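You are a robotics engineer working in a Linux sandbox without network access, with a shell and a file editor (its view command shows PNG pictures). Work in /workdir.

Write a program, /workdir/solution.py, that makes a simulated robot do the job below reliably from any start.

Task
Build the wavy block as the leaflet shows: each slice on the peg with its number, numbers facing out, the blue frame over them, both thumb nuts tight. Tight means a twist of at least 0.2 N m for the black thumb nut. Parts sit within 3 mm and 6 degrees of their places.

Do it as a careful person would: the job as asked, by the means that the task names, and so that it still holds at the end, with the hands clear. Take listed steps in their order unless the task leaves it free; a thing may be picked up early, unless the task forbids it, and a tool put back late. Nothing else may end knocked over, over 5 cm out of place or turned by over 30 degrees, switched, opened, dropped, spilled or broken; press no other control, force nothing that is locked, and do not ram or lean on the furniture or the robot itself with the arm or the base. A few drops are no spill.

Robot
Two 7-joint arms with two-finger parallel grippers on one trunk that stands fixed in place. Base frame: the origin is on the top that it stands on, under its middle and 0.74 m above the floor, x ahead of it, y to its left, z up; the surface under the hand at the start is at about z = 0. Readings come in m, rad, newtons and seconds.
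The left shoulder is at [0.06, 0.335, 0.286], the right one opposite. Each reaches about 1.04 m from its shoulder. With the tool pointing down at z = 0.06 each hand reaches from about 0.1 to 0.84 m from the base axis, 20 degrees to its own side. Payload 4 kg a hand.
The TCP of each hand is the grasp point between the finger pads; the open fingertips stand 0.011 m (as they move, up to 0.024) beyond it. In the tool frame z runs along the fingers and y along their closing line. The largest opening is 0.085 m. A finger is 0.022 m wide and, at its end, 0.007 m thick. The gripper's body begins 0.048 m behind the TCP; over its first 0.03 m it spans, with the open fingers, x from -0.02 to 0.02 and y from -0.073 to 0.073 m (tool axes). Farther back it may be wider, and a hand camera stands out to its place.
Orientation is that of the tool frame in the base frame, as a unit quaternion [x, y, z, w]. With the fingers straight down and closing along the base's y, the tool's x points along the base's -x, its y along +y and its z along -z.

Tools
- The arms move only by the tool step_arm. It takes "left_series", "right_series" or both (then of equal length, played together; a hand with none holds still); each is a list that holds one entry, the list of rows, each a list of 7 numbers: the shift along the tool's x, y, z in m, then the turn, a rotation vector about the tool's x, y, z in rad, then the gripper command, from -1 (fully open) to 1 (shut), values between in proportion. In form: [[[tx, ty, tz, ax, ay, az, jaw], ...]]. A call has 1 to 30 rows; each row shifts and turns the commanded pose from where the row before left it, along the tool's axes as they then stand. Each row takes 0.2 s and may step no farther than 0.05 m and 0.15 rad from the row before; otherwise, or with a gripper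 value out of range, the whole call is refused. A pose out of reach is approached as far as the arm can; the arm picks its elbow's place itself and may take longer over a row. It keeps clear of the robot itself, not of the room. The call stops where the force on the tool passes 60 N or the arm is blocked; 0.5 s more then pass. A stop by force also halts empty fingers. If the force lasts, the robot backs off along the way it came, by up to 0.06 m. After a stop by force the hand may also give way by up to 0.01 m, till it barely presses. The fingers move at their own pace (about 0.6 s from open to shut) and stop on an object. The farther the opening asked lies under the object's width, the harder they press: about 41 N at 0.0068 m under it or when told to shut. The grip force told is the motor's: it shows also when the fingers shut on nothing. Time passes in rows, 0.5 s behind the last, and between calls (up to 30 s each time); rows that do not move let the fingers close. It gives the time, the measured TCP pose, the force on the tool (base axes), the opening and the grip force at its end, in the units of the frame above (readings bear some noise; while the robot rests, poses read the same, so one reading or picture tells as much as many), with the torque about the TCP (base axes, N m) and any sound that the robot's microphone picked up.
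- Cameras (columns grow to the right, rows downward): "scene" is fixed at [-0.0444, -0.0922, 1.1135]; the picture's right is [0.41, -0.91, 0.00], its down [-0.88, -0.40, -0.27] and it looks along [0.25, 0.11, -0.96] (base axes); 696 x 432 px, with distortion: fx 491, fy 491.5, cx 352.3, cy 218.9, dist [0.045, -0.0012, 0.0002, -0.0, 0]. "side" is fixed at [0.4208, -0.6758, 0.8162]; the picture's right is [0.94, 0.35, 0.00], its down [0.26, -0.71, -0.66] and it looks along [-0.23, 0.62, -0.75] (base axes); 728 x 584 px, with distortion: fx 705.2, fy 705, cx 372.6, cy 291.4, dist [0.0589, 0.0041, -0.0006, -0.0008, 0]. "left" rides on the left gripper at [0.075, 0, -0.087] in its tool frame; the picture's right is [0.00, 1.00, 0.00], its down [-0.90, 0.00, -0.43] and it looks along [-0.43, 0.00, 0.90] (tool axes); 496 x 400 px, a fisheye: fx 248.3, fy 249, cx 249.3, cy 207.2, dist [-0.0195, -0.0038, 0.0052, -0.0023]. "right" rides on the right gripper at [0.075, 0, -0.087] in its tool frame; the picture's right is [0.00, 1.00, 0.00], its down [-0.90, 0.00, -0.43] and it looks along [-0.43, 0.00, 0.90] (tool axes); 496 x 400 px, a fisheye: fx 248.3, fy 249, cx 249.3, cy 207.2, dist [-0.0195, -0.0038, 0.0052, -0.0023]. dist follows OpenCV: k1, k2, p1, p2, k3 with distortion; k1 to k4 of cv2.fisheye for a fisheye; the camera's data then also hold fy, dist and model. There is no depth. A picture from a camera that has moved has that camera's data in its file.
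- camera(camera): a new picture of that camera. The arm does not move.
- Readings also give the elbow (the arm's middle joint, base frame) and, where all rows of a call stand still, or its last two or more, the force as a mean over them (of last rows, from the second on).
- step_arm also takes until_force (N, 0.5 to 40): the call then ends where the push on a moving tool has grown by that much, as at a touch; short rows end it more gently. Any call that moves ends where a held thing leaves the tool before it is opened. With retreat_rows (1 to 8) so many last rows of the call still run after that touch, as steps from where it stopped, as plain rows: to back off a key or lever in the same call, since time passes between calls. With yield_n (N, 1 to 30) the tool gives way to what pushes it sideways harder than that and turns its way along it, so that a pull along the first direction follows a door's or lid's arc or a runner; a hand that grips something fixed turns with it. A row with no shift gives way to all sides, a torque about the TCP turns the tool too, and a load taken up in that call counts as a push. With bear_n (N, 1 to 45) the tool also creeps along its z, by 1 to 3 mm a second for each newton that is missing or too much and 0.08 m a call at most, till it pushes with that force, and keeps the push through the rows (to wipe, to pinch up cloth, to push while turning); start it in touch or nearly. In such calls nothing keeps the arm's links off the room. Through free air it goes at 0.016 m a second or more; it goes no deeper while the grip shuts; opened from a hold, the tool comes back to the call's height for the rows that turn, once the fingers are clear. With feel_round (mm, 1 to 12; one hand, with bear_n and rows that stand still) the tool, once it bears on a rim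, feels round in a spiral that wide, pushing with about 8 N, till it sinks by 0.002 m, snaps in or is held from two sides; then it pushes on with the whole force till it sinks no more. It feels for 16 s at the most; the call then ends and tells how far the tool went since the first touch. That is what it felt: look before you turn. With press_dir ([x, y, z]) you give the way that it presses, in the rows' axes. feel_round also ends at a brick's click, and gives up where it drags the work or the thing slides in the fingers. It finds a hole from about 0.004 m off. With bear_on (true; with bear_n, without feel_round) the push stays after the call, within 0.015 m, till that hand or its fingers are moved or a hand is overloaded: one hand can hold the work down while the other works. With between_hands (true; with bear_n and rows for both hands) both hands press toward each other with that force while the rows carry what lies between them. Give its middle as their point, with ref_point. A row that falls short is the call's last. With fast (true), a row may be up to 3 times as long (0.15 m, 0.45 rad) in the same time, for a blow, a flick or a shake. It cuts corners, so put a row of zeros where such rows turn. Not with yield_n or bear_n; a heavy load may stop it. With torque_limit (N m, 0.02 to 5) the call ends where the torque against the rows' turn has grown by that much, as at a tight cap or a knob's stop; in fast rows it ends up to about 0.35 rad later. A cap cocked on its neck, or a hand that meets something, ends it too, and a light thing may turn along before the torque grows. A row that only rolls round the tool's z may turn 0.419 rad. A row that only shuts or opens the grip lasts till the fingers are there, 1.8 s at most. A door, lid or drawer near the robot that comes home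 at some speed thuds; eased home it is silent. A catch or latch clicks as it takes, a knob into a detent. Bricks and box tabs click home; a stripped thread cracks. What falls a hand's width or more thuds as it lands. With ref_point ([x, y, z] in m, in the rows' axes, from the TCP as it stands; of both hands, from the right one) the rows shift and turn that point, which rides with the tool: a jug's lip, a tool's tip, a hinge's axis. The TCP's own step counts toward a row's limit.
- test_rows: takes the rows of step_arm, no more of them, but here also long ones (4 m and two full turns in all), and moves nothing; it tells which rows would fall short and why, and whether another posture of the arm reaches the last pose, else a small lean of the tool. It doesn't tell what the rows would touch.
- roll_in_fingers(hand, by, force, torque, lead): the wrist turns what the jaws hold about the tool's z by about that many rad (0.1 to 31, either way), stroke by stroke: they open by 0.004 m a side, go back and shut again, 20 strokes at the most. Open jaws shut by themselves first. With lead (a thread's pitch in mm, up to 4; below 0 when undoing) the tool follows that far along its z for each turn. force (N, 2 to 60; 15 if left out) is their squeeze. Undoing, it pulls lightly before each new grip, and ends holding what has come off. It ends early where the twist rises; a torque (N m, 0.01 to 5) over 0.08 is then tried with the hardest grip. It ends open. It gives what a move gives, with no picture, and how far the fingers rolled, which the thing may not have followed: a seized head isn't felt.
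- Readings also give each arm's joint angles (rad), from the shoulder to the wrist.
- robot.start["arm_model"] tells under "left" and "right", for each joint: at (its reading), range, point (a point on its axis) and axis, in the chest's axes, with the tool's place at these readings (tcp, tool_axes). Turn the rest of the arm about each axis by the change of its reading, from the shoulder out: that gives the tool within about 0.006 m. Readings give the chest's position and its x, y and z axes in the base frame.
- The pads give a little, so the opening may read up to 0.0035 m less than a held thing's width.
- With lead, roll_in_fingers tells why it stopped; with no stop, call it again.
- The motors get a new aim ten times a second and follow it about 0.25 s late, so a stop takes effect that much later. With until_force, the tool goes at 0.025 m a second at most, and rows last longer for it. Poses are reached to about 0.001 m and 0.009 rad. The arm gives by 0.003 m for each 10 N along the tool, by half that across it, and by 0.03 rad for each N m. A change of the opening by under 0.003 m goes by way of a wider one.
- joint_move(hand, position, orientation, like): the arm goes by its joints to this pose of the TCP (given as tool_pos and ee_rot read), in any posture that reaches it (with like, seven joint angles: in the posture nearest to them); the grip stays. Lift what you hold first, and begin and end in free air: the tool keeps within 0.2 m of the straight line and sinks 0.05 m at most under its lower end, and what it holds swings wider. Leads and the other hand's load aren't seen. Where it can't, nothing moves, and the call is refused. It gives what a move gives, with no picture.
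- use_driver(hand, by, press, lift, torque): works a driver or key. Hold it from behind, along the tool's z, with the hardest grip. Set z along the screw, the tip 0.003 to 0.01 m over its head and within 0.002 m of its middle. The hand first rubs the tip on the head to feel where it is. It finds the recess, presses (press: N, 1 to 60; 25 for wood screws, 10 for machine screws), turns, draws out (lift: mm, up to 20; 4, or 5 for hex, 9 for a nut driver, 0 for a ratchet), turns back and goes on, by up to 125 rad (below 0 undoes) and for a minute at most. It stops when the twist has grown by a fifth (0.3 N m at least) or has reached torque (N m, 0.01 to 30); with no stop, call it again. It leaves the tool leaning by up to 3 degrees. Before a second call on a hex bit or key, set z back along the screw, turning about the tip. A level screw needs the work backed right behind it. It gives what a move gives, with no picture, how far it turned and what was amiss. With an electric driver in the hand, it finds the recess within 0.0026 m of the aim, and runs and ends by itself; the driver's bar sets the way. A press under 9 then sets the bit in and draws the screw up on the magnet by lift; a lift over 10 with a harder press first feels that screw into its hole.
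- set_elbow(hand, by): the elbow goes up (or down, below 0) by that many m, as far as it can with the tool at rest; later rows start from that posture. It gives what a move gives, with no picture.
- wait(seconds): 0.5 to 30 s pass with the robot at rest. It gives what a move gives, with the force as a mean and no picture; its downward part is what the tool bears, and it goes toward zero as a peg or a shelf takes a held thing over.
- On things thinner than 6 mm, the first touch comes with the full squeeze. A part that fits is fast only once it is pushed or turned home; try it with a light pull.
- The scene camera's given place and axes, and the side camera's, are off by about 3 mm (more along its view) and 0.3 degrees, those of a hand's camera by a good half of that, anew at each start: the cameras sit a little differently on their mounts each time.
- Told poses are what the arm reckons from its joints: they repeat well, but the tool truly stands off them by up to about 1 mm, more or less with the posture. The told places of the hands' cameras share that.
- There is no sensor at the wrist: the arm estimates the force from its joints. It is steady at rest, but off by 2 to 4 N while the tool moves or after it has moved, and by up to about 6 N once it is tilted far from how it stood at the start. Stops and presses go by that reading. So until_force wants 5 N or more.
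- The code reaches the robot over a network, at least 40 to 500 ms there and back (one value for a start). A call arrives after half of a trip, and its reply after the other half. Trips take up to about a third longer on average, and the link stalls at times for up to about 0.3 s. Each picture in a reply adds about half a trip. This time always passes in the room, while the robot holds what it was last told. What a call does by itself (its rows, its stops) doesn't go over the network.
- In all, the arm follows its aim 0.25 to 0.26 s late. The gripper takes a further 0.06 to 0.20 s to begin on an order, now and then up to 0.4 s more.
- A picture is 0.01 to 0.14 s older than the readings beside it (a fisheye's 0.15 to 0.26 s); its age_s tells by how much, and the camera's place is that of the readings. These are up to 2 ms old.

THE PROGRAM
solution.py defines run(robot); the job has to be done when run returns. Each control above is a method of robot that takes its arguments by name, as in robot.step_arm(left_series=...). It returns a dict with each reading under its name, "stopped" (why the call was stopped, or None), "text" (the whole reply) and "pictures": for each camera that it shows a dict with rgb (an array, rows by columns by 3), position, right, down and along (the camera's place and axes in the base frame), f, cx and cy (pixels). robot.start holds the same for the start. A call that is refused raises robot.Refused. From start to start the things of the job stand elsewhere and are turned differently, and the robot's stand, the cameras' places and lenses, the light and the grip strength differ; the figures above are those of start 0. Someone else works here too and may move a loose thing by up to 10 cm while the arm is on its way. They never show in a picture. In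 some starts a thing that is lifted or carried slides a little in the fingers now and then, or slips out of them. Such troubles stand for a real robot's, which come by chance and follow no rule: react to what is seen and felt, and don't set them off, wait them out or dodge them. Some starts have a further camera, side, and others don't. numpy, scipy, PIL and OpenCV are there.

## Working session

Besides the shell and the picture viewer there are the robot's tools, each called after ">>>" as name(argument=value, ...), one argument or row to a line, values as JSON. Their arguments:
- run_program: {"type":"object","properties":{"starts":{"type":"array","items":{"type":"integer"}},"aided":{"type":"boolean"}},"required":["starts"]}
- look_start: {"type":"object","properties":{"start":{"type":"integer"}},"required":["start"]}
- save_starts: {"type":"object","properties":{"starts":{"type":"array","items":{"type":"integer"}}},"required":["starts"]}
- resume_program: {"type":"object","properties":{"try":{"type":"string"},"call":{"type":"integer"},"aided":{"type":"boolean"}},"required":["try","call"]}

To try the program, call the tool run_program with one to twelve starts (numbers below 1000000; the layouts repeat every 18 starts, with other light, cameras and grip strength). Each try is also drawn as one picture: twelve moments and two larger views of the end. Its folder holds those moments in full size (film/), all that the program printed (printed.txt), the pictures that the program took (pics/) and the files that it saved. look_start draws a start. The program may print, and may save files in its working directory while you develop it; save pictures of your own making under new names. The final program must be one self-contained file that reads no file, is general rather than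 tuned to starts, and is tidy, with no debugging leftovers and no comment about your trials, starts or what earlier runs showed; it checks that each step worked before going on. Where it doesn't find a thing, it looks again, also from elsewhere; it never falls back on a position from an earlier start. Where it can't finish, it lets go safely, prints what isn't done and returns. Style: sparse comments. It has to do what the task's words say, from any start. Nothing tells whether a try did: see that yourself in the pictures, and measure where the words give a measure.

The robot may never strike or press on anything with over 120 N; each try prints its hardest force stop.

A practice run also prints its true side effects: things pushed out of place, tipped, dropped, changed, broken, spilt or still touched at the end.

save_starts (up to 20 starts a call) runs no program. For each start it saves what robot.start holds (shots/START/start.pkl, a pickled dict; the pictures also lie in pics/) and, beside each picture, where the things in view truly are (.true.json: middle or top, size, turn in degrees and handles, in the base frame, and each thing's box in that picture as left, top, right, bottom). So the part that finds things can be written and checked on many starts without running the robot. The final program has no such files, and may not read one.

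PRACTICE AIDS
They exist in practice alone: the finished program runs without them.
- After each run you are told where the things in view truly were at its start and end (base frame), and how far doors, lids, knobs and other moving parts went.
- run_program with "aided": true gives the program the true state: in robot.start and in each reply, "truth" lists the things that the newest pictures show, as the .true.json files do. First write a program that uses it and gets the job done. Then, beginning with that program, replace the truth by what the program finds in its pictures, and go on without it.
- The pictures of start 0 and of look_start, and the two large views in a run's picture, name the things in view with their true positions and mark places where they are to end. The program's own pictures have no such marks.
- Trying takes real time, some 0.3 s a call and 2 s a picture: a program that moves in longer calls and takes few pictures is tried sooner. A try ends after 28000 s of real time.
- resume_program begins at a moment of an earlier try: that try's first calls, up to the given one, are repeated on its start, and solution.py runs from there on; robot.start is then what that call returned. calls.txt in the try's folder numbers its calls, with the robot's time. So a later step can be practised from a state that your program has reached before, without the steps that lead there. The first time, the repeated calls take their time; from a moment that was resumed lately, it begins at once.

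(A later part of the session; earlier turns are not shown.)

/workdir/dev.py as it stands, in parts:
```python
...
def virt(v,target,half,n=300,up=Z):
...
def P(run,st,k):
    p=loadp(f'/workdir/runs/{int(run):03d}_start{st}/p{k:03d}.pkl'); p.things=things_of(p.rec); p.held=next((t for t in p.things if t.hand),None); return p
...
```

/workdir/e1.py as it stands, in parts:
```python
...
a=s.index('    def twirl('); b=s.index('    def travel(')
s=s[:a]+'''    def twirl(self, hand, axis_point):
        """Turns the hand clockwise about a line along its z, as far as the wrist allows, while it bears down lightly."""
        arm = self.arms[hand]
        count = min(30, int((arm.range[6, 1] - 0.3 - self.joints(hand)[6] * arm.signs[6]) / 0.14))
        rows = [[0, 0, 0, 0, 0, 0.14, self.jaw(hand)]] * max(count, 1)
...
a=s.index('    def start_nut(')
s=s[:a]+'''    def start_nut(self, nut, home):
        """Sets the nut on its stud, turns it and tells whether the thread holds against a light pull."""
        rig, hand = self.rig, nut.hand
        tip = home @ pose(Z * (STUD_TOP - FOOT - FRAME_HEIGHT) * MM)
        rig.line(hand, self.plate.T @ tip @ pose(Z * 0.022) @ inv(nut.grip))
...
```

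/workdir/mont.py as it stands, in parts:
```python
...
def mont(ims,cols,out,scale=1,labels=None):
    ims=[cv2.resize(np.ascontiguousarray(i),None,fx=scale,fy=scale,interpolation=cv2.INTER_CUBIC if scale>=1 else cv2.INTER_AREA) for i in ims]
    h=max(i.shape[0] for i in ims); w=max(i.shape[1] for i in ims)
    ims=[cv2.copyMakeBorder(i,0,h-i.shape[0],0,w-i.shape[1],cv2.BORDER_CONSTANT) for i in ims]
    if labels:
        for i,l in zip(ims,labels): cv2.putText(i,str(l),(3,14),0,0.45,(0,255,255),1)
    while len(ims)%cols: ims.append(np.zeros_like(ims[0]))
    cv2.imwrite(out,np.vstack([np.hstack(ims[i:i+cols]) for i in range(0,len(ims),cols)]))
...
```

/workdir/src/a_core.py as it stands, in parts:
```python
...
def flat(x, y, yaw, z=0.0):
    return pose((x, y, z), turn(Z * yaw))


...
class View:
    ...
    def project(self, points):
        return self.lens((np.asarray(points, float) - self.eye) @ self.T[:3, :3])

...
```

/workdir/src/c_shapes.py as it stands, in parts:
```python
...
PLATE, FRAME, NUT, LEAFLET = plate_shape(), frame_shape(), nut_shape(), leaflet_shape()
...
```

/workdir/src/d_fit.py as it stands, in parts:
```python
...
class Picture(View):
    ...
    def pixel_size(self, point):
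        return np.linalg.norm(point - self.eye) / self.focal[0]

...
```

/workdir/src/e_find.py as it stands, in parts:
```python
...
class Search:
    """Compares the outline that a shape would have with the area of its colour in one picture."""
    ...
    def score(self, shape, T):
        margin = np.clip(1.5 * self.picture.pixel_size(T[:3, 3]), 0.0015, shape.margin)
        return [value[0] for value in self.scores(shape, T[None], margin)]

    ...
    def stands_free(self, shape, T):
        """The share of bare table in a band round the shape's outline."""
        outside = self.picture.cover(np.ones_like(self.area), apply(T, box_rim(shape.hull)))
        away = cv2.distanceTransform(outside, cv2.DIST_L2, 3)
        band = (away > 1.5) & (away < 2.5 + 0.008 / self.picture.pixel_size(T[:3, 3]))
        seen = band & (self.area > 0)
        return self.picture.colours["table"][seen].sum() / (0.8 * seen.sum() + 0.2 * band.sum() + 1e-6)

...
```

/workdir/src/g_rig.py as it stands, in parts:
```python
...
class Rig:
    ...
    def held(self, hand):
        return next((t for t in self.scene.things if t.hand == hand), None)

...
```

```bash
cd /workdir; cat src/i_job.py
```

```text
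# ---------------------------------------------------------------- the job

IN_HAND = np.array([0.01, 0.003, 0.01, 0.05, 0.2, 0.05])
PLATE_PLAY = np.array([0.001, 0.001, 0.001, 0.004, 0.004, 0.004])
PEGS = {n: pose(X * (n - 4.5) * PITCH * MM) for n in SLICES}
FRAME_SEAT = pose(Z * FOOT * MM)
NUT_SEATS = [pose(np.array([side * STUD, 0, FOOT + FRAME_HEIGHT]) * MM) for side in (-1, 1)]
# Its bevelled edges make a slice look this much farther from the camera than it is.
BEVEL = pose((-0.0008, 0, -0.0006))
NUT_TORQUE, NUT_OPENING, NUT_STANDOFF = 0.4, 0.034, 0.031
ATTEMPTS = 8


class Changed(Trouble):
    """The thing is not where, or not what, the plan took it for."""


class Job:
    def __init__(self, robot):
        self.scene = Scene()
        self.rig = Rig(robot, self.scene)
        self.planner = Planner(self.rig)
        self.plate_for = {}
        self.tight = set()

    @property
    def plate(self):
        return self.scene.of("plate")[0]

    def build(self):
        for camera in ("scene", *HANDS):
            self.scene.see(self.rig.read(camera, self.rig.state["pictures"][camera]))
        self.search(lambda: self.scene.of("plate") and self.scene.of("leaflet"))
        if not self.scene.of("plate"):
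            raise Trouble("the base plate was not found")
        for hand in HANDS:
            self.persist(self.calibrate, hand)
        self.search(lambda: not self.scene.missing())
        for number in SLICES:
            self.persist(self.add_slice, number)
        self.persist(self.add_frame)
        for _ in NUT_SEATS:
            self.persist(self.add_nut)
        for hand in HANDS:
            self.rig.line(hand, raised(self.rig.aim[hand], max(0.22 - self.rig.tool(hand)[2, 3], 0)))

    def persist(self, step, *arguments):
        for attempt in range(ATTEMPTS):
            try:
                return step(*arguments)
            except Trouble as trouble:
                if attempt == ATTEMPTS - 1:
                    raise
                print(f"trying again: {trouble}")
                self.free_hands()

    def undone(self):
        placed = [t.number or t.kind for t in self.scene.things if t.home is not None]
        left = [f"slice {n}" for n in SLICES if n not in placed] + ["the frame"] * ("frame" not in placed)
        return left + ["a thumb nut"] * (len(NUT_SEATS) - len(self.tight))

    # Looking

    def look(self, camera, focus=None):
        picture = self.rig.picture(camera)
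        self.scene.see(picture, focus)
        return picture

    def lookouts(self):
        """Tool poses from which the hands' cameras cover the table."""
        views = [(0.3, 0.0, 0.0), (0.3, 0.9, 0.0), (0.3, -0.8, 0.0), (0.35, 0.4, np.pi), (0.35, -0.5, np.pi),
                 (0.27, 1.7, 0.0), (0.4, -1.1, 0.6), (0.3, 0.5, 1.6), (0.3, -0.4, -1.6)]
        for (radius, bearing, camera), (hand, side) in itertools.product(views, zip(HANDS, (1, -1))):
            place = self.rig.arms[hand].shoulder * (1, 1, 0) + radius * turn(Z * side * bearing) @ X
            yield hand, tool_down(place + Z * 0.3, side * (bearing + camera))

    def search(self, found, near=None):
        """Looks from one place after another, the nearest first, until what is wanted has been found."""
        views = list(self.lookouts())
        if near is not None:
            views.sort(key=lambda view: np.linalg.norm(view[1][:3, 3] - near))
            hand = views[0][0]
            views[:0] = [(hand, tool_down((*near[:2], 0.17), yaw_of(self.rig.tool(hand)) + yaw)) for yaw in steps(2)]
        for hand, T in views:
            if found():
                return
            q, cost = self.rig.posture(hand, [T], (WIDEST,))
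            if cost < np.inf:
                try:
                    self.rig.go(hand, q)
                except Trouble:
                    continue
                self.look(hand)
                if not found():
                    self.look("scene")

    def find(self, kind, number=None):
        def candidates():
            return [t for t in self.scene.of(kind) if t.loose and t.number == number]

        if not candidates():
            self.look("scene")
            self.search(candidates, self.scene.last_seen)
        if not candidates():
            raise Trouble(f"{kind} {number or ''} was not found")
        return min(candidates(), key=lambda t: t.blur)

    def calibrate(self, hand):
        """Measures the plate, and the camera's seat on the hand, from four sides."""
        rig, plate, postures = self.rig, self.plate, []
        for yaw in steps(4):
            options = [plate.T @ pose((shift, 0, 0.12)) @ flat(0, 0, yaw) @ tool_down(-0.02 * X, 0) for shift in (0, 0.04, -0.04)]
            options = [rig.posture(hand, [T], (WIDEST,)) for T in options]
            postures += [q for q, cost in options if cost < np.inf][:1]
        if len(postures) < 3:
            raise Trouble(f"the {hand} hand cannot reach over the plate")
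        postures.sort(key=lambda q: q[6], reverse=bool(rig.joints(hand)[6] > 0))
        rig.make_room(hand, postures)
        pictures = []
        for q in postures:
            rig.travel(hand, q)
            pictures.append(rig.picture(hand) if pictures else self.look(hand))
        T, mount, support = fit_mount(plate.T, pictures, self.scene.others(plate))
        if support < 0.7:
            raise Trouble(f"the {hand} camera does not see the plate clearly")
        plate.T, plate.blur, self.plate_for[hand], rig.mount[hand] = T, 0.0, T, mount
        self.look("scene")

    def adopt(self, hand):
        """The arms disagree a little on where things are; takes this one's word."""
        self.plate.T = self.plate_for[hand]
        for thing in self.scene.things:
            if thing.home is not None:
                thing.T = self.plate.T @ thing.home

    def plate_in(self, picture):
        T, support, _ = fit(PLATE, self.plate.T, [picture], PLATE_PLAY, (3, 2, 1.5), self.scene.others(self.plate))
        return T if support > 0.45 else self.plate.T

    # Taking and letting go

    def fetch(self, thing, plan):
        rig, hand, hold = self.rig, plan.hand, plan.grasp
        self.adopt(hand)
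        planned, number = thing.T, thing.number
        rig.go(hand, plan.pick, hold.opening)
        self.look(hand, thing)
        shift, angle = gap(planned, thing.T)
        if thing not in self.scene.things or thing.number != number or shift > 0.02 or angle > 0.25:
            raise Changed(f"the {thing.kind} is not as it seemed")
        if self.planner.reach(hand, thing, thing.T, hold)[1] == np.inf:
            raise Changed(f"no room for the hand at the {thing.kind}")
        fingers = hand_balls(hold.opening)
        lowest = (apply(thing.T @ hold.pose, fingers[:, :3])[:, 2] - fingers[:, 3]).min()
        top = apply(thing.T, box_rim(thing.shape.hull))[..., 2].max()
        for height in (top + 0.008 - lowest, 0):
            if not rig.line(hand, raised(thing.T @ hold.pose, height), **({} if height else {"until_force": 10})):
                raise Trouble(f"the fingers met something over the {thing.kind}")
            planned, picture = thing.T, rig.picture(hand)
            self.scene.follow(thing, picture, True)
            shift, angle = gap(planned, thing.T)
            if thing not in self.scene.things or shift > 0.004 or angle > 0.08:
                raise Changed(f"the {thing.kind} has moved")
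        rig.grip(hand, 0)
        if abs(rig.width(hand) - hold.width) > 0.003:
            rig.grip(hand, hold.opening)
            raise Trouble(f"the fingers did not close on the {thing.kind} as they should")
        thing.hand, thing.grip, thing.hold = hand, inv(hold.pose), hold
        rig.line(hand, raised(rig.aim[hand], HOVER))

    def measure_grip(self, thing, picture):
        """Finds where the thing sits in the fingers, in case it has slid."""
        tool, best = picture.tool, (None, -1.0)
        slides = [(0, 0, 0)] + sorted(itertools.product((0, -0.005, 0.005), (0, 0.005, 0.01), (0, -0.17, 0.17)),
                                      key=lambda slide: np.count_nonzero(slide))[1:]
        for x, z, angle in slides:
            T, support, _ = fit(thing.shape, tool @ twist([x, 0, z, 0, angle, 0]) @ thing.grip, [picture], IN_HAND,
                                others=self.scene.others(thing, self.plate), axes=tool[:3, :3])
            best = max(best, (T, support), key=lambda result: result[1])
            if best[1] > 0.7:
                break
        if best[1] < 0.45:
            return False
        thing.T, thing.grip = best[0], inv(tool) @ best[0]
        return True

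    def release(self, thing, T):
        rig, hand = self.rig, thing.hand
        thing.hand, thing.T, thing.blur = None, T, 0.001
        rig.grip(hand, min(thing.hold.opening, thing.hold.width + 0.014))
        rig.line(hand, raised(rig.aim[hand], HOVER))

    def set_down(self, thing, spot, place):
        rig, hand = self.rig, thing.hand
        rig.go(hand, place)
        picture = self.look(hand)
        if rig.room_distance(apply(spot, thing.shape.balls[:, :3]), floor=-1).min() < 0.018:
            raise Changed("the free spot is taken")
        if thing.kind != "nut":
            self.measure_grip(thing, picture)
        rig.line(hand, raised(spot, 0.015) @ inv(thing.grip))
        if thing.kind != "nut":
            self.measure_grip(thing, rig.picture(hand))
        rig.line(hand, raised(spot, 0.008) @ inv(thing.grip))
        rig.line(hand, raised(rig.aim[hand], -0.012), step=0.003, until_force=6)
        self.release(thing, spot)

    def free_hands(self):
        """Lifts the hands clear and sets down what they hold."""
        rig = self.rig
        for hand in HANDS:
            thing, rise = rig.held(hand), 0.13 - rig.tool(hand)[2, 3]
            rig.aim[hand] = rig.tool(hand)
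            if rise > 0.02 and not rig.line(hand, raised(rig.aim[hand], rise), step=0.02, until_force=15) and thing:
                self.release(thing, rig.tool(hand) @ thing.grip)
            elif thing:
                hold = thing.hold._replace(pose=inv(thing.grip))
                _, spot, place = self.planner.setting_down(hand, thing, hold, None, self.planner.spots(thing), None)
                if spot is None:
                    raise Trouble(f"no free spot for the {thing.kind}")
                self.set_down(thing, spot, place)

    def bring(self, kind, number, homes):
        """Gets the thing into a hand and over its home on the plate."""
        for _ in range(ATTEMPTS):
            thing = self.find(kind, number)
            plan = self.planner.plan(thing, homes)
            home = inv(self.plate.T) @ plan.goal
            try:
                self.fetch(thing, plan)
            except Changed as change:
                print(f"planning anew: {change}")
                self.free_hands()
                self.look(plan.hand)
                continue
            except Trouble:
                self.planner.failures[thing, plan.hand, plan.grasp.name] += 1
                raise
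            if plan.final:
                self.rig.go(plan.hand, plan.place)
                return thing, home
            self.set_down(thing, plan.goal, plan.place)
        raise Trouble(f"the {kind} could not be picked up")

    # Fitting

    def sight(self, thing, home):
        """The thing's home as the hand's camera sees it, and the commanded tool pose in the thing's frame."""
        picture = self.rig.picture(thing.hand)
        if not self.measure_grip(thing, picture):
            raise Trouble(f"the {thing.kind} cannot be made out in the fingers")
        shift, angle = gap(inv(thing.grip), thing.hold.pose)
        if angle > 0.4 or shift > 0.015:
            raise Trouble(f"the {thing.kind} has slid too far in the fingers")
        goal = self.plate_in(picture) @ home @ (BEVEL if thing.kind == "slice" else np.eye(4))
        return goal, inv(thing.T) @ self.rig.aim[thing.hand]

    def line_up(self, thing, home, height):
        for _ in range(3):
            goal, tool = self.sight(thing, home)
            error = untwist(inv(goal @ pose(Z * height)) @ thing.T)
            self.rig.line(thing.hand, goal @ pose(Z * height) @ tool)
            if np.linalg.norm(error[:2]) < 0.0012 and np.linalg.norm(error[3:]) < 0.02:
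                break

    def press_home(self, thing, home, height):
        """Lowers the lined-up thing from the given height and tells whether it has come to sit on its home."""
        rig, hand = self.rig, thing.hand
        level = rig.tool(hand)[2, 3] - height
        rig.line(hand, raised(rig.aim[hand], -height - 0.003), step=0.003, until_force=9)
        if rig.tool(hand)[2, 3] > level + 0.002:
            rig.feel(hand)
        goal, _ = self.sight(thing, home)
        error = untwist(inv(goal) @ thing.T)
        return np.abs(error[:3]).max() < 0.002 and np.linalg.norm(error[3:]) < 0.06

    def seat(self, thing, home, height):
        for _ in range(4):
            self.line_up(thing, home, height)
            if self.press_home(thing, home, height):
                break
            rise = height - (inv(self.plate.T @ home) @ thing.T)[2, 3]
            self.rig.line(thing.hand, raised(self.rig.aim[thing.hand], max(rise, 0.002)))
        else:
            raise Trouble(f"the {thing.kind} does not go onto its place")
        hand = thing.hand
        self.release(thing, self.plate.T @ home)
        picture = self.rig.picture(hand)
        goal = self.plate_in(picture) @ home
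        T, support, _ = fit(thing.shape, goal, [picture], ANYHOW, others=self.scene.others(thing, self.plate))
        shift, angle = gap(goal, T)
        if support < 0.4 or shift > 0.003 or angle > 0.08:
            thing.T = T
            raise Trouble(f"the {thing.kind} did not stay on its place")
        thing.home = home

    def add_slice(self, number):
        thing, home = self.bring("slice", number, [PEGS[number]])
        goal, tool = self.sight(thing, home)
        self.rig.line(thing.hand, goal @ pose((0.004, 0, 0.08)) @ tool)
        self.rig.line(thing.hand, goal @ pose((0.003, 0, 0.013)) @ tool, until_force=10)
        self.seat(thing, home, 0.011)

    def add_frame(self):
        thing, home = self.bring("frame", None, [FRAME_SEAT])
        self.line_up(thing, home, 0.067)
        if not self.rig.line(thing.hand, raised(self.rig.aim[thing.hand], -0.041), until_force=9):
            raise Trouble("the frame does not pass over the slices")
        self.seat(thing, home, 0.026)

    # The nuts

    def measure_nut(self, nut, picture):
        shift, contrast = find_hole(picture, picture.tool @ nut.grip, (0.007, 0.007))
        if contrast < 0.1:
            raise Trouble("the nut cannot be made out in the fingers")
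        nut.grip = nut.grip @ pose(shift)
        nut.T = picture.tool @ nut.grip

    def start_nut(self, nut, home):
        """Sets the nut on its stud, turns it and tells whether the thread holds against a light pull."""
        rig, hand = self.rig, nut.hand
        tip = home @ pose(Z * (STUD_TOP - FOOT - FRAME_HEIGHT) * MM)
        rig.line(hand, self.plate.T @ tip @ pose(Z * 0.022) @ inv(nut.grip))
        for height in (0.012, 0.005):
            picture = rig.picture(hand)
            self.measure_nut(nut, picture)
            over = self.plate_in(picture) @ tip @ pose(Z * height) @ inv(nut.T) @ rig.aim[hand]
            if not rig.line(hand, over, step=0.005, until_force=8):
                raise Trouble("the nut meets something over the stud")
        rig.line(hand, raised(rig.aim[hand], -0.011), step=0.002, until_force=6)
        rig.twirl(hand, nut.grip[:3, 3])
        level = rig.tool(hand)[2, 3]
        rig.line(hand, raised(rig.aim[hand], 0.007), step=0.001, until_force=7)
        return rig.tool(hand)[2, 3] < level + 0.003

    def tighten(self, nut, hand):
        rig, seat = self.rig, self.plate.T @ nut.home
        rig.grip(hand, NUT_OPENING)
        for _ in range(7):
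            rig.line(hand, tool_down(apply(seat, Z * NUT_STANDOFF), yaw_of(rig.tool(hand))), step=0.005, until_force=10)
            if rig.roll(hand, NUT_TORQUE)[1]:
                break
        else:
            raise Trouble("the nut does not get tight")
        if self.nut_height(nut, rig.picture(hand)) > 0.0025:
            raise Trouble("the nut jams above the frame")
        self.tight.add(nut)
        rig.line(hand, raised(rig.aim[hand], HOVER))

    def nut_height(self, nut, picture):
        """How far the nut on a stud stands above the frame."""
        seat, heights = self.plate_in(picture) @ nut.home, np.arange(-0.002, 0.011, 0.0005)
        return heights[np.argmax([find_hole(picture, raised(seat, h), (0.0003, 0.0003))[1] for h in heights])]

    def add_nut(self):
        started = [t for t in self.scene.of("nut") if t.home is not None]
        nut = next((t for t in started if t not in self.tight), None)
        if nut is None:
            nut, home = self.bring("nut", None, [s for s in NUT_SEATS if all(gap(t.home, s)[0] > 0.01 for t in started)])
            hand = nut.hand
            if not self.start_nut(nut, home):
                raise Trouble("the nut's thread did not catch")
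            nut.hand, nut.home, nut.T = None, home, self.plate.T @ home
        else:
            placings = {hand: self.planner.placing(hand, nut, [nut.home]) for hand in HANDS}
            hand = min(HANDS, key=lambda h: placings[h][0])
            self.adopt(hand)
            self.rig.go(hand, placings[hand][1], NUT_OPENING)
        self.tighten(nut, hand)


def run(robot):
    job = Job(robot)
    try:
        job.build()
    except (Trouble, OutOfTime) as trouble:
        print(f"giving up: {trouble}")
    try:
        job.free_hands()
    except (Trouble, OutOfTime) as trouble:
        print(f"the hands could not be cleared: {trouble}")
    print("not done: " + ", ".join(job.undone()) if job.undone() else "the block is built")
```

```bash
cd /workdir; ls runs | tr '\n' ' '; echo; for s in 20 28; do echo == $s; grep -n -B7 -A1 "slipped" runs/011_start$s/printed.txt | cut -c1-330; grep -A14 "slipped" runs/011_start$s/printed.txt | grep "see: new" | cut -c1-200; done; ls runs/011_start28 | grep -v pkl
```

```text
002_start0 003_start0 004_start0 005_start0 006_start0 007_start0 007_start2 008_start0 008_start1 008_start3 008_start4 008_start5 008_start6 009_start5 010_start5 011_start18 011_start19 011_start20 011_start21 011_start22 011_start23 011_start24 011_start25 011_start26 011_start27 011_start28 011_start29 
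== 20
432-     follow nut(0.065,0.186,-0) moved [-0.8 0.9 0.1 | -0.0 -0.0 0.0] there=True support 0.44
433-   #256 409.3 step_arm right {'until_force': 10} p=[0.0648, 0.1861, 0.028] F=[0.1, -0.5, 0.1] w=0.0452 q7=-2.079  
434-   picture p093 right (#257) cpu=33
435-     follow nut(0.066,0.185,0) moved [0.9 -1.2 0.0 | -0.0 -0.0 0.0] there=True support 0.38
436-   #258 411.0 step_arm right  p=[0.0649, 0.1861, 0.0282] F=[0.2, -0.5, 0.4] w=0.0259 q7=-2.079  
437-   #259 412.2 step_arm right  p=[0.0651, 0.1858, 0.1177] F=[-0.4, 0.1, -0.9] w=0.0259 q7=-2.077  
438-   #260 418.3 joint_move right  p=[0.1777, 0.1181, 0.1345] F=[-0.3, -1.1, -0.3] w=0.0 q7=-0.49 stopped (right hand): the held thing left the tool; the commanded pose is now the measured one {'heard': 'thud'}
439:trying again: the nut slipped out of the fingers
440-PLAN nut(0.140,-0.230,-0) left ('fit', np.float64(0.0), 0.0, 0.0) final=True goal=[ 0.291  -0.0528] q=[ 1.428   0.7749  0.      1.3278  0.0018  1.0393 -1.4289] -> [ 1.023   0.4957  0.      1.7411 -0.0042  0.9056 -2.0685]
== 28
78-     follow slice2(0.244,0.197,150) moved [-0.8 -0.2 -0.8 | -0.0 0.1 -0.0] there=True doubt=-0.80 support 0.76
79-   #50 152.3 step_arm right {'until_force': 10} p=[0.2399, 0.1997, 0.0365] F=[0.3, -0.5, -0.3] w=0.0748 q7=1.328  
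80-   picture p024 right (#51) cpu=18
81-     follow slice2(0.245,0.197,149) moved [-0.7 -0.1 -0.0 | 0.0 0.1 -0.2] there=True doubt=-0.80 support 0.81
82-   #52 154.7 step_arm right  p=[0.2399, 0.1999, 0.0369] F=[0.2, 0.5, -0.5] w=0.052 q7=1.319  
83-   #53 156.1 step_arm right  p=[0.2398, 0.1991, 0.1266] F=[-0.8, -0.6, -1.8] w=0.052 q7=1.335  
84-   #54 162.2 joint_move right  p=[0.2557, 0.1031, 0.1371] F=[-0.6, -1.4, -1.9] w=0.0 q7=-0.244 stopped (right hand): the held thing left the tool; the commanded pose is now the measured one {'heard': 'thud'}
85:trying again: the slice slipped out of the fingers
86-   picture p025 scene (#55) cpu=18
--
505-     follow nut(0.421,0.160,-0) moved [0.0 0.5 0.2 | 0.0 0.0 -0.0] there=True support 0.49
506-   #309 657.8 step_arm right {'until_force': 10} p=[0.4206, 0.1607, 0.0279] F=[-0.4, 0.2, -0.5] w=0.0448 q7=1.649  
507-   picture p108 right (#310) cpu=39
508-     follow nut(0.420,0.161,-0) moved [-0.7 0.1 0.0 | 0.0 0.0 -0.0] there=True support 0.51
509-   #311 659.8 step_arm right  p=[0.4206, 0.1607, 0.0278] F=[-0.2, 0.6, -0.3] w=0.0252 q7=1.649  
510-   #312 661.4 step_arm right  p=[0.4209, 0.1609, 0.1187] F=[0.0, -1.7, -0.4] w=0.0252 q7=1.66  
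511-   #313 664.2 joint_move right  p=[0.2634, 0.0496, 0.1487] F=[-0.5, 0.0, -1.4] w=0.0 q7=2.002 stopped (right hand): the held thing left the tool; the commanded pose is now the measured one {'heard': 'thud'}
512:trying again: the nut slipped out of the fingers
513-PLAN nut(0.244,-0.328,0) left ('fit', np.float64(0.0), 0.0, 0.0) final=True goal=[ 0.2388 -0.2048] q=[ 1.2976  1.0889  0.      0.6535  0.0021  1.3987 -1.298 ] -> [ 1.2444  0.7339  0.      1.2936 -0.0034  1.1144 -2.2881]
     see: new ['slice2(0.253,0.125,79)'] gone [] missing []
calls.txt
film
film.png
pics
printed.txt
solution.py
```

```bash
cd /workdir; cat > t27.py <<'E'
from dev import *
ims=[]
import glob
for k in range(108,124):
    p=P(11,28,k); 
    tgt=np.array([0.252,0.147,0.008])
    uv=p.project(tgt)
    print(k,p.hand,p.eye,uv, [(t.kind,t.T[:3,3]) for t in p.things if t.kind=='nut'])
E
python3 t27.py; grep -n "picture p1[01][0-9]\|see: new\|PLAN" runs/011_start28/printed.txt | sed -n '/p108/,$p' | head -30 | cut -c1-150; cat mont.py
```

```text
108 right [0.3539 0.195  0.1138] [69.8344  5.0775] [('nut', array([ 0.2438, -0.3276,  0.    ])), ('nut', array([0.4208, 0.1605, 0.0004]))]
109 left [ 0.3184 -0.3289  0.2052] [-30.5811 192.4684] [('nut', array([ 0.2438, -0.3276,  0.    ]))]
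110 left [ 0.319  -0.3282  0.1337] [-56.8564 212.1623] [('nut', array([ 0.2443, -0.3277,  0.    ]))]
111 left [ 0.3191 -0.3287  0.1157] [-63.5412 217.2906] [('nut', array([ 0.2446, -0.3275,  0.0001]))]
112 left [ 0.2806 -0.1393  0.1783] [ 79.1994 -80.8318] [('nut', array([ 0.2416, -0.2032,  0.0635]))]
113 left [ 0.2786 -0.14    0.1678] [ 78.362 -86.829] [('nut', array([ 0.2403, -0.2047,  0.0529]))]
114 left [ 0.1959 -0.2646  0.149 ] [371.4525 375.9764] [('nut', array([ 0.2408, -0.2042,  0.0325]))]
115 None [-0.0632  0.1621  1.0166] [271.1947 314.2159] [('nut', array([ 0.2408, -0.2042,  0.0325]))]
116 right [0.3365 0.0443 0.2553] [165.1369 187.3173] [('nut', array([ 0.2408, -0.2042,  0.0325]))]
117 right [0.3247 0.1479 0.2038] [251.0201 184.6625] [('nut', array([ 0.2388, -0.2048,  0.0325])), ('nut', array([ 0.2519,  0.1459, -0.    ]))]
118 right [0.325  0.1494 0.1315] [254.2124 229.0749] [('nut', array([ 0.2388, -0.2048,  0.0325])), ('nut', array([0.2516, 0.1475, 0.    ]))]
119 right [0.326 0.149 0.113] [253.9513 248.9585] [('nut', array([ 0.2388, -0.2048,  0.0325])), ('nut', array([0.2532, 0.1476, 0.    ]))]
120 right [0.1645 0.0199 0.1765] [394.9242 215.3338] [('nut', array([ 0.2388, -0.2048,  0.0325])), ('nut', array([0.2384, 0.0226, 0.0625]))]
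121 right [0.1625 0.0213 0.167 ] [399.1762 221.473 ] [('nut', array([ 0.2388, -0.2048,  0.0325])), ('nut', array([0.239 , 0.0235, 0.053 ]))]
122 right [0.4559 0.0682 0.2032] [180.2951 294.5902] [('nut', array([ 0.2388, -0.2048,  0.0325])), ('nut', array([0.3791, 0.0651, 0.0894]))]
123 right [0.4532 0.0681 0.2034] [179.8439 292.8519] [('nut', array([ 0.2388, -0.2048,  0.0325])), ('nut', array([0.38  , 0.0655, 0.    ]))]
507:   picture p108 right (#310) cpu=39
513:PLAN nut(0.244,-0.328,0) left ('fit', np.float64(0.0), 0.0, 0.0) final=True goal=[ 0.2388 -0.2048] q=[ 1.2976  1.0889  0.      0.6535  0.0021  1.3
520:   picture p109 left (#320) cpu=40
523:   picture p110 left (#322) cpu=40
526:   picture p111 left (#324) cpu=40
532:   picture p112 left (#329) cpu=41
536:   picture p113 left (#331) cpu=41
550:   picture p114 left (#343) cpu=41
554:   picture p115 scene (#345) cpu=41
558:   picture p116 right (#349) cpu=42
559:     see: new ['nut(0.252,0.146,0)'] gone [] missing []
560:PLAN nut(0.252,0.146,0) right ('fit', np.float64(0.0), 0.0, 0.0) final=True goal=[0.2405 0.024 ] q=[ 1.1858  0.6705  0.      1.5431  0.0008  0.928
564:   picture p117 right (#353) cpu=42
567:   picture p118 right (#355) cpu=43
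570:   picture p119 right (#357) cpu=43
597:PLAN nut(0.380,0.065,0) right ('fit', np.float64(0.0), 0.0, 0.0) final=True goal=[0.2393 0.0234] q=[ 0.8883  0.6619  0.      1.5606 -0.      0.919
633:PLAN nut(0.380,0.035,0) right ('fit', np.float64(0.0), 0.0, 0.0) final=True goal=[0.2393 0.0234] q=[ 0.8493  0.6193  0.      1.6469 -0.      0.875
669:PLAN nut(0.320,0.155,0) right ('fit', np.float64(0.0), 0.0, 0.0) final=True goal=[0.2393 0.0234] q=[ 1.0771  0.7442  0.      1.3914 -0.      1.005
705:PLAN nut(0.380,0.065,0) right ('fit', np.float64(0.0), 0.0, 0.0) final=True goal=[0.2393 0.0234] q=[ 0.8883  0.6619  0.      1.5606 -0.      0.919
741:PLAN nut(0.380,0.035,0) right ('fit', np.float64(0.0), 0.0, 0.0) final=True goal=[0.2393 0.0234] q=[ 0.8493  0.6193  0.      1.6469 -0.      0.875
777:PLAN nut(0.350,0.125,0) right ('fit', np.float64(0.0), 0.0, 0.0) final=True goal=[0.2393 0.0234] q=[ 1.0018  0.7225  0.      1.4363 -0.      0.982
813:PLAN nut(0.380,0.035,0) right ('fit', np.float64(0.0), 0.0, 0.0) final=True goal=[0.2393 0.0234] q=[ 0.8493  0.6193  0.      1.6469 -0.      0.875
import pickle,cv2,numpy as np,glob,sys,re
def load(f):
    if f.endswith('.png'): return cv2.imread(f)
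    r=pickle.load(open(f,'rb'))
    p=list(r['pictures'].values())[0] if 'pictures' in r else r
    return p['rgb'][:,:,::-1]
def nat(s): return [int(t) if t.isdigit() else t for t in re.split(r'(\d+)',s)]
def mont(ims,cols,out,scale=1,labels=None):
    ims=[cv2.resize(np.ascontiguousarray(i),None,fx=scale,fy=scale,interpolation=cv2.INTER_CUBIC if scale>=1 else cv2.INTER_AREA) for i in ims]
    h=max(i.shape[0] for i in ims); w=max(i.shape[1] for i in ims)
    ims=[cv2.copyMakeBorder(i,0,h-i.shape[0],0,w-i.shape[1],cv2.BORDER_CONSTANT) for i in ims]
    if labels:
        for i,l in zip(ims,labels): cv2.putText(i,str(l),(3,14),0,0.45,(0,255,255),1)
    while len(ims)%cols: ims.append(np.zeros_like(ims[0]))
    cv2.imwrite(out,np.vstack([np.hstack(ims[i:i+cols]) for i in range(0,len(ims),cols)]))
if __name__=='__main__':
    out,cols,scale,flip=sys.argv[1],int(sys.argv[2]),float(sys.argv[3]),int(sys.argv[4])
    fs=[f for a in sys.argv[5:] for f in sorted(glob.glob(a),key=nat)]
    ims=[load(f) for f in fs]
    if flip: ims=[i[::-1,::-1] for i in ims]
    ims=[(255*(i/255.)**0.75).astype(np.uint8) for i in ims]
    mont(ims,cols,out,scale,[f.split('/')[-1][:-4] for f in fs])
```

```bash
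cd /workdir; cat > t27.py <<'E'
from dev import *
ims=[]
for k,t in [(116,(0.2525,0.1475,0.008)),(117,(0.2525,0.1475,0.008)),(118,(0.2525,0.1475,0.008)),(119,(0.2525,0.1475,0.008)),(120,None),(109,(0.2445,-0.3276,0.008)),(110,(0.2445,-0.3276,0.008)),(111,(0.2445,-0.3276,0.008)),(112,None),(106,(0.4208,0.1605,0.008))]:
    p=P(11,28,k)
    if t is None: t=p.held.middle
    ims.append(virt(p,t,0.025,260)[0])
mont(ims,5,'v/a.png')
E
python3 t27.py
```

```text
(no output)
```

View /workdir/v/a.png

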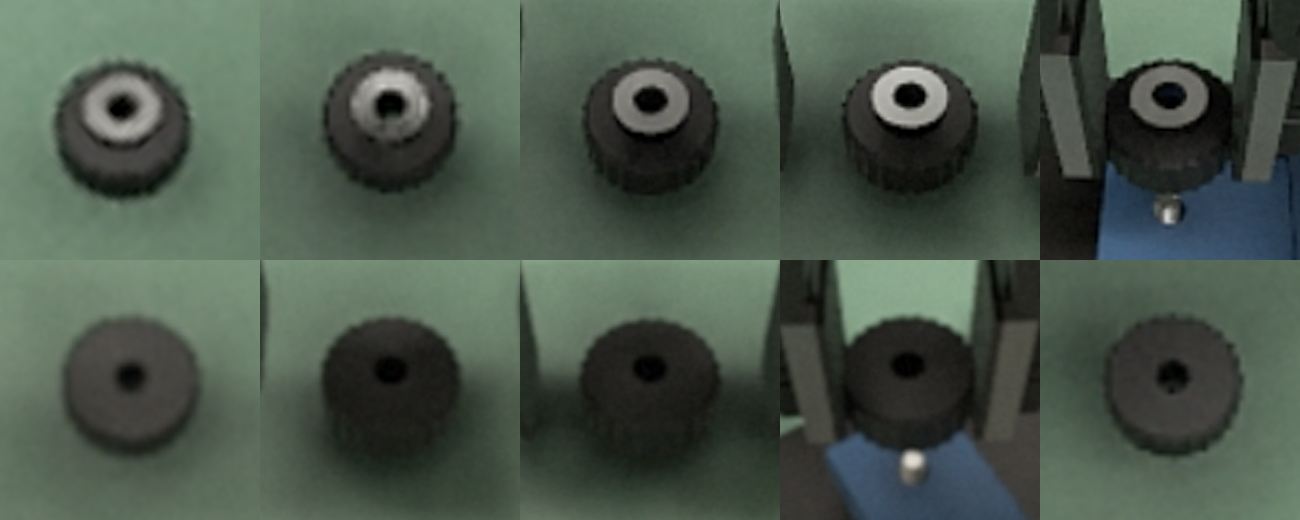

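```bash
cd /workdir; cat st1.py | head -40; cat ed.py; grep -n "see: new" runs/011_start25/printed.txt | head -8 | cut -c1-400; grep -h "roll_in" runs/011_start2[479]/printed.txt | cut -c1-420
```

```text
import re,sys,glob
for d in sys.argv[1:]:
  for f in sorted(glob.glob(f'runs/{d}*/printed.txt')):
    L=open(f).read().split('\n'); name=''
    for i,l in enumerate(L):
        if l.startswith('PLAN'): name=' '.join(l.split()[1:3]); name=re.sub(r'\(.*\)','',name)
        if ("'until_force': 9" in l or 'feel_round' in l) and l.startswith('   #'):
            nxt=[x for x in L[i+1:i+6] if 'error' in x]; prv=[x for x in L[i-5:i] if 'error' in x]
            print(f[5:-12],name,prv[-1].strip() if prv else '','->',nxt[0].strip() if nxt else '', re.search(r'F=\[.*?\]',l).group(0))
def sub(f,a,b,n=1):
    f='/workdir/src/'+f if '/' not in f else f
    s=open(f).read(); assert a in s,(f,a); open(f,'w').write(s.replace(a,b) if n==0 else s.replace(a,b,n))
2:     see: new ['plate(0.289,0.157,-90)', 'leaflet(0.489,0.137,-87)', 'frame(0.422,0.158,-88)', 'slice4(0.305,0.497,-64)', 'slice8(0.445,0.477,-78)', 'slice6(0.388,-0.147,-64)', 'slice1(0.359,-0.053,-6)', 'slice3(0.125,-0.005,-140)', 'slice7(0.337,0.570,76)', 'slice5(0.137,-0.202,95)', 'nut(0.303,-0.223,0)', 'nut(0.322,0.419,0)'] gone [] missing ['slice']
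4:     see: new ['nut(0.151,0.519,-0)'] gone [] missing ['slice']
55:     see: new ['nut(0.143,0.551,0)'] gone [] missing ['slice']
319:     see: new ['nut(0.618,-0.400,-0)'] gone [] missing ['slice']
   #273 548.5 roll_in_fingers right {'by': 31, 'force': 20, 'torque': 0.4, 'lead': 1.0} p=[0.2898, 0.0738, 0.0612] F=[0.6, -0.6, -2.1] w=0.0385 q7=-3.016  {'fingers rolled': 14.137, 'strokes': 6}
   #275 621.2 roll_in_fingers right {'by': 31, 'force': 20, 'torque': 0.4, 'lead': 1.0} p=[0.2903, 0.0743, 0.0618] F=[-0.9, -0.1, -1.2] w=0.0385 q7=-3.054  {'fingers rolled': 15.708, 'strokes': 6}
   #277 685.5 roll_in_fingers right {'by': 31, 'force': 20, 'torque': 0.4, 'lead': 1.0} p=[0.2892, 0.0739, 0.0633] F=[-1.9, 0.5, -0.9] w=0.0392 q7=-3.06  {'fingers rolled': 12.566, 'strokes': 5}
   #279 723.9 roll_in_fingers right {'by': 31, 'force': 20, 'torque': 0.4, 'lead': 1.0} p=[0.2896, 0.0739, 0.0654] F=[-0.3, -0.8, 0.6] w=0.0396 q7=-0.749 the twist at the wrist rose to the torque asked for {'fingers rolled': 3.386, 'strokes': 4}
   #304 826.8 roll_in_fingers left {'by': 31, 'force': 20, 'torque': 0.4, 'lead': 1.0} p=[0.2901, -0.1536, 0.0626] F=[0.5, 0.0, 0.7] w=0.0385 q7=2.765  {'fingers rolled': 13.963, 'strokes': 5}
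   #306 907.7 roll_in_fingers left {'by': 31, 'force': 20, 'torque': 0.4, 'lead': 1.0} p=[0.2909, -0.1541, 0.0623] F=[1.5, -0.2, -0.6] w=0.0385 q7=1.962 it turns too hard, or the strokes slip, at about 0.23 N m {'fingers rolled': 14.329, 'strokes': 7}
   #308 985.1 roll_in_fingers left {'by': 31, 'force': 20, 'torque': 0.4, 'lead': 1.0} p=[0.2905, -0.1533, 0.0651] F=[0.0, -0.8, 0.1] w=0.0385 q7=1.166  {'fingers rolled': 11.659, 'strokes': 6}
   #310 1059.9 roll_in_fingers left {'by': 31, 'force': 20, 'torque': 0.4, 'lead': 1.0} p=[0.2917, -0.1548, 0.0648] F=[-0.3, -1.2, -0.7] w=0.0389 q7=2.82  {'fingers rolled': 14.486, 'strokes': 6}
   #312 1115.7 roll_in_fingers left {'by': 31, 'force': 20, 'torque': 0.4, 'lead': 1.0} p=[0.2913, -0.1528, 0.0668] F=[0.2, -0.7, -0.1] w=0.0392 q7=1.136 it turns too hard, or the strokes slip, at about 0.36 N m {'fingers rolled': 7.295, 'strokes': 5}
   #314 1177.0 roll_in_fingers left {'by': 31, 'force': 20, 'torque': 0.4, 'lead': 1.0} p=[0.2903, -0.1532, 0.0642] F=[-0.9, 0.2, -0.2] w=0.0396 q7=1.105  {'fingers rolled': 6.248, 'strokes': 8}
   #316 1216.2 roll_in_fingers left {'by': 31, 'force': 20, 'torque': 0.4, 'lead': 1.0} p=[0.2902, -0.1535, 0.0653] F=[-0.6, -0.6, -0.6] w=0.0392 q7=1.257 the twist at the wrist rose to the torque asked for {'fingers rolled': 3.124, 'strokes': 6}
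   #330 708.0 roll_in_fingers right {'by': 31, 'force': 20, 'torque': 0.4, 'lead': 1.0} p=[0.2916, -0.0532, 0.0622] F=[0.1, 1.0, -1.1] w=0.038 q7=-2.925  {'fingers rolled': 14.486, 'strokes': 6}
   #332 780.6 roll_in_fingers right {'by': 31, 'force': 20, 'torque': 0.4, 'lead': 1.0} p=[0.2906, -0.0535, 0.0613] F=[0.5, 1.6, -0.9] w=0.0383 q7=-2.981  {'fingers rolled': 15.708, 'strokes': 6}
   #334 838.3 roll_in_fingers right {'by': 31, 'force': 20, 'torque': 0.4, 'lead': 1.0} p=[0.2902, -0.0537, 0.0635] F=[0.3, 1.1, -0.4] w=0.0389 q7=-2.677 the twist at the wrist rose to the torque asked for {'fingers rolled': 8.709, 'strokes': 5}
   #360 951.7 roll_in_fingers left {'by': 31, 'force': 20, 'torque': 0.4, 'lead': 1.0} p=[0.2898, 0.1738, 0.0617] F=[-0.9, 0.8, 0.6] w=0.038 q7=2.868  {'fingers rolled': 14.661, 'strokes': 6}
   #362 1019.9 roll_in_fingers left {'by': 31, 'force': 20, 'torque': 0.4, 'lead': 1.0} p=[0.2892, 0.1757, 0.0614] F=[-1.5, -0.5, -0.3] w=0.0383 q7=2.545  {'fingers rolled': 12.165, 'strokes': 6}
   #364 1059.9 roll_in_fingers left {'by': 31, 'force': 20, 'torque': 0.4, 'lead': 1.0} p=[0.2899, 0.1741, 0.0627] F=[-1.0, -0.1, -0.7] w=0.0383 q7=0.677 it turns too hard, or the strokes slip, at about 0.38 N m {'fingers rolled': 3.595, 'strokes': 4}
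   #366 1127.2 roll_in_fingers left {'by': 31, 'force': 20, 'torque': 0.4, 'lead': 1.0} p=[0.2897, 0.1729, 0.0688] F=[-1.5, 0.3, 1.2] w=0.0389 q7=2.908  {'fingers rolled': 12.235, 'strokes': 7}
   #368 1196.1 roll_in_fingers left {'by': 31, 'force': 20, 'torque': 0.4, 'lead': 1.0} p=[0.2908, 0.1731, 0.068] F=[-1.1, -1.2, 2.6] w=0.0396 q7=2.892  {'fingers rolled': 12.566, 'strokes': 5}
   #370 1252.4 roll_in_fingers left {'by': 31, 'force': 20, 'torque': 0.4, 'lead': 1.0} p=[0.2903, 0.1742, 0.067] F=[-2.2, 0.1, -1.0] w=0.0389 q7=1.3 it turns too hard, or the strokes slip, at about 0.38 N m {'fingers rolled': 7.295, 'strokes': 5}
   #372 1282.6 roll_in_fingers left {'by': 31, 'force': 20, 'torque': 0.4, 'lead': 1.0} p=[0.2897, 0.1737, 0.0646] F=[-0.6, -0.6, 0.7] w=0.0389 q7=0.918 the twist at the wrist rose to the torque asked for {'fingers rolled': 2.339, 'strokes': 4}
   #253 439.5 roll_in_fingers right {'by': 31, 'force': 20, 'torque': 0.4, 'lead': 1.0} p=[0.2908, 0.0741, 0.0624] F=[-1.5, -0.3, -0.3] w=0.0389 q7=-2.993  {'fingers rolled': 14.137, 'strokes': 6}
   #255 511.5 roll_in_fingers right {'by': 31, 'force': 20, 'torque': 0.4, 'lead': 1.0} p=[0.2901, 0.0737, 0.0631] F=[-0.8, 1.3, 0.6] w=0.0392 q7=-3.033  {'fingers rolled': 15.708, 'strokes': 6}
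   #257 564.5 roll_in_fingers right {'by': 31, 'force': 20, 'torque': 0.4, 'lead': 1.0} p=[0.2904, 0.0738, 0.064] F=[-0.7, 1.1, -0.5] w=0.0396 q7=-1.581 it turns too hard, or the strokes slip, at about 0.32 N m {'fingers rolled': 7.138, 'strokes': 5}
   #259 624.6 roll_in_fingers right {'by': 31, 'force': 20, 'torque': 0.4, 'lead': 1.0} p=[0.29, 0.074, 0.0673] F=[-0.6, 2.5, 1.0] w=0.0389 q7=-0.768 the twist at the wrist rose to the torque asked for {'fingers rolled': 8.151, 'strokes': 6}
   #283 726.1 roll_in_fingers right {'by': 31, 'force': 20, 'torque': 0.4, 'lead': 1.0} p=[0.29, -0.154, 0.0626] F=[-1.4, 0.1, 0.0] w=0.0383 q7=-3.047  {'fingers rolled': 14.486, 'strokes': 6}
   #285 793.9 roll_in_fingers right {'by': 31, 'force': 20, 'torque': 0.4, 'lead': 1.0} p=[0.2903, -0.1539, 0.062] F=[-2.0, 0.9, 0.8] w=0.0383 q7=-2.608  {'fingers rolled': 11.99, 'strokes': 6}
   #287 870.5 roll_in_fingers right {'by': 31, 'force': 20, 'torque': 0.4, 'lead': 1.0} p=[0.2897, -0.1538, 0.0663] F=[-1.7, 0.2, -1.0] w=0.0392 q7=-3.053  {'fingers rolled': 13.09, 'strokes': 5}
   #289 928.9 roll_in_fingers right {'by': 31, 'force': 20, 'torque': 0.4, 'lead': 1.0} p=[0.2902, -0.1543, 0.0665] F=[-0.2, 1.4, -1.1] w=0.04 q7=-1.869 it turns too hard, or the strokes slip, at about 0.38 N m {'fingers rolled': 7.592, 'strokes': 5}
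   #291 973.4 roll_in_fingers right {'by': 31, 'force': 20, 'torque': 0.4, 'lead': 1.0} p=[0.2898, -0.1534, 0.0667] F=[-1.9, -0.3, -0.8] w=0.0389 q7=-1.18 the twist at the wrist rose to the torque asked for {'fingers rolled': 4.643, 'strokes': 4}
```

```bash
cd /workdir; cat > t27.py <<'E'
from dev import *
ims=[]
for k in (1,2,3):
    p=P(11,25,k)
    print(k,p.hand,p.pixel_size(np.array([0.151,0.519,0])),p.project([0.151,0.519,0.01]))
    ims.append(virt(p,(0.151,0.519,0.01),0.08,330)[0])
p=P(11,25,2)
S=Search(p,'dull',[])
T=flat(0.151,0.519,0)
print(S.score(NUT,T),S.stands_free(NUT,T))
import copy
for c in ('dull','pale'):
    q=copy.copy(p); q.rgb=np.repeat((255*p.colours[c]).astype(np.uint8)[...,None],3,2)
    ims.append(virt(q,(0.151,0.519,0.01),0.08,330)[0])
mont(ims,5,'v/a.png',0.8)
E
python3 t27.py
```

```text
1 None 0.002652677059123301 [236.6457 184.598 ]
2 left 0.002178301297884002 [405.2043  26.8634]
3 right 0.003112758685561823 [505.4063  56.5446]
[np.float64(0.7179741173032598), np.float32(0.58928573)] 0.8120919204621045
```

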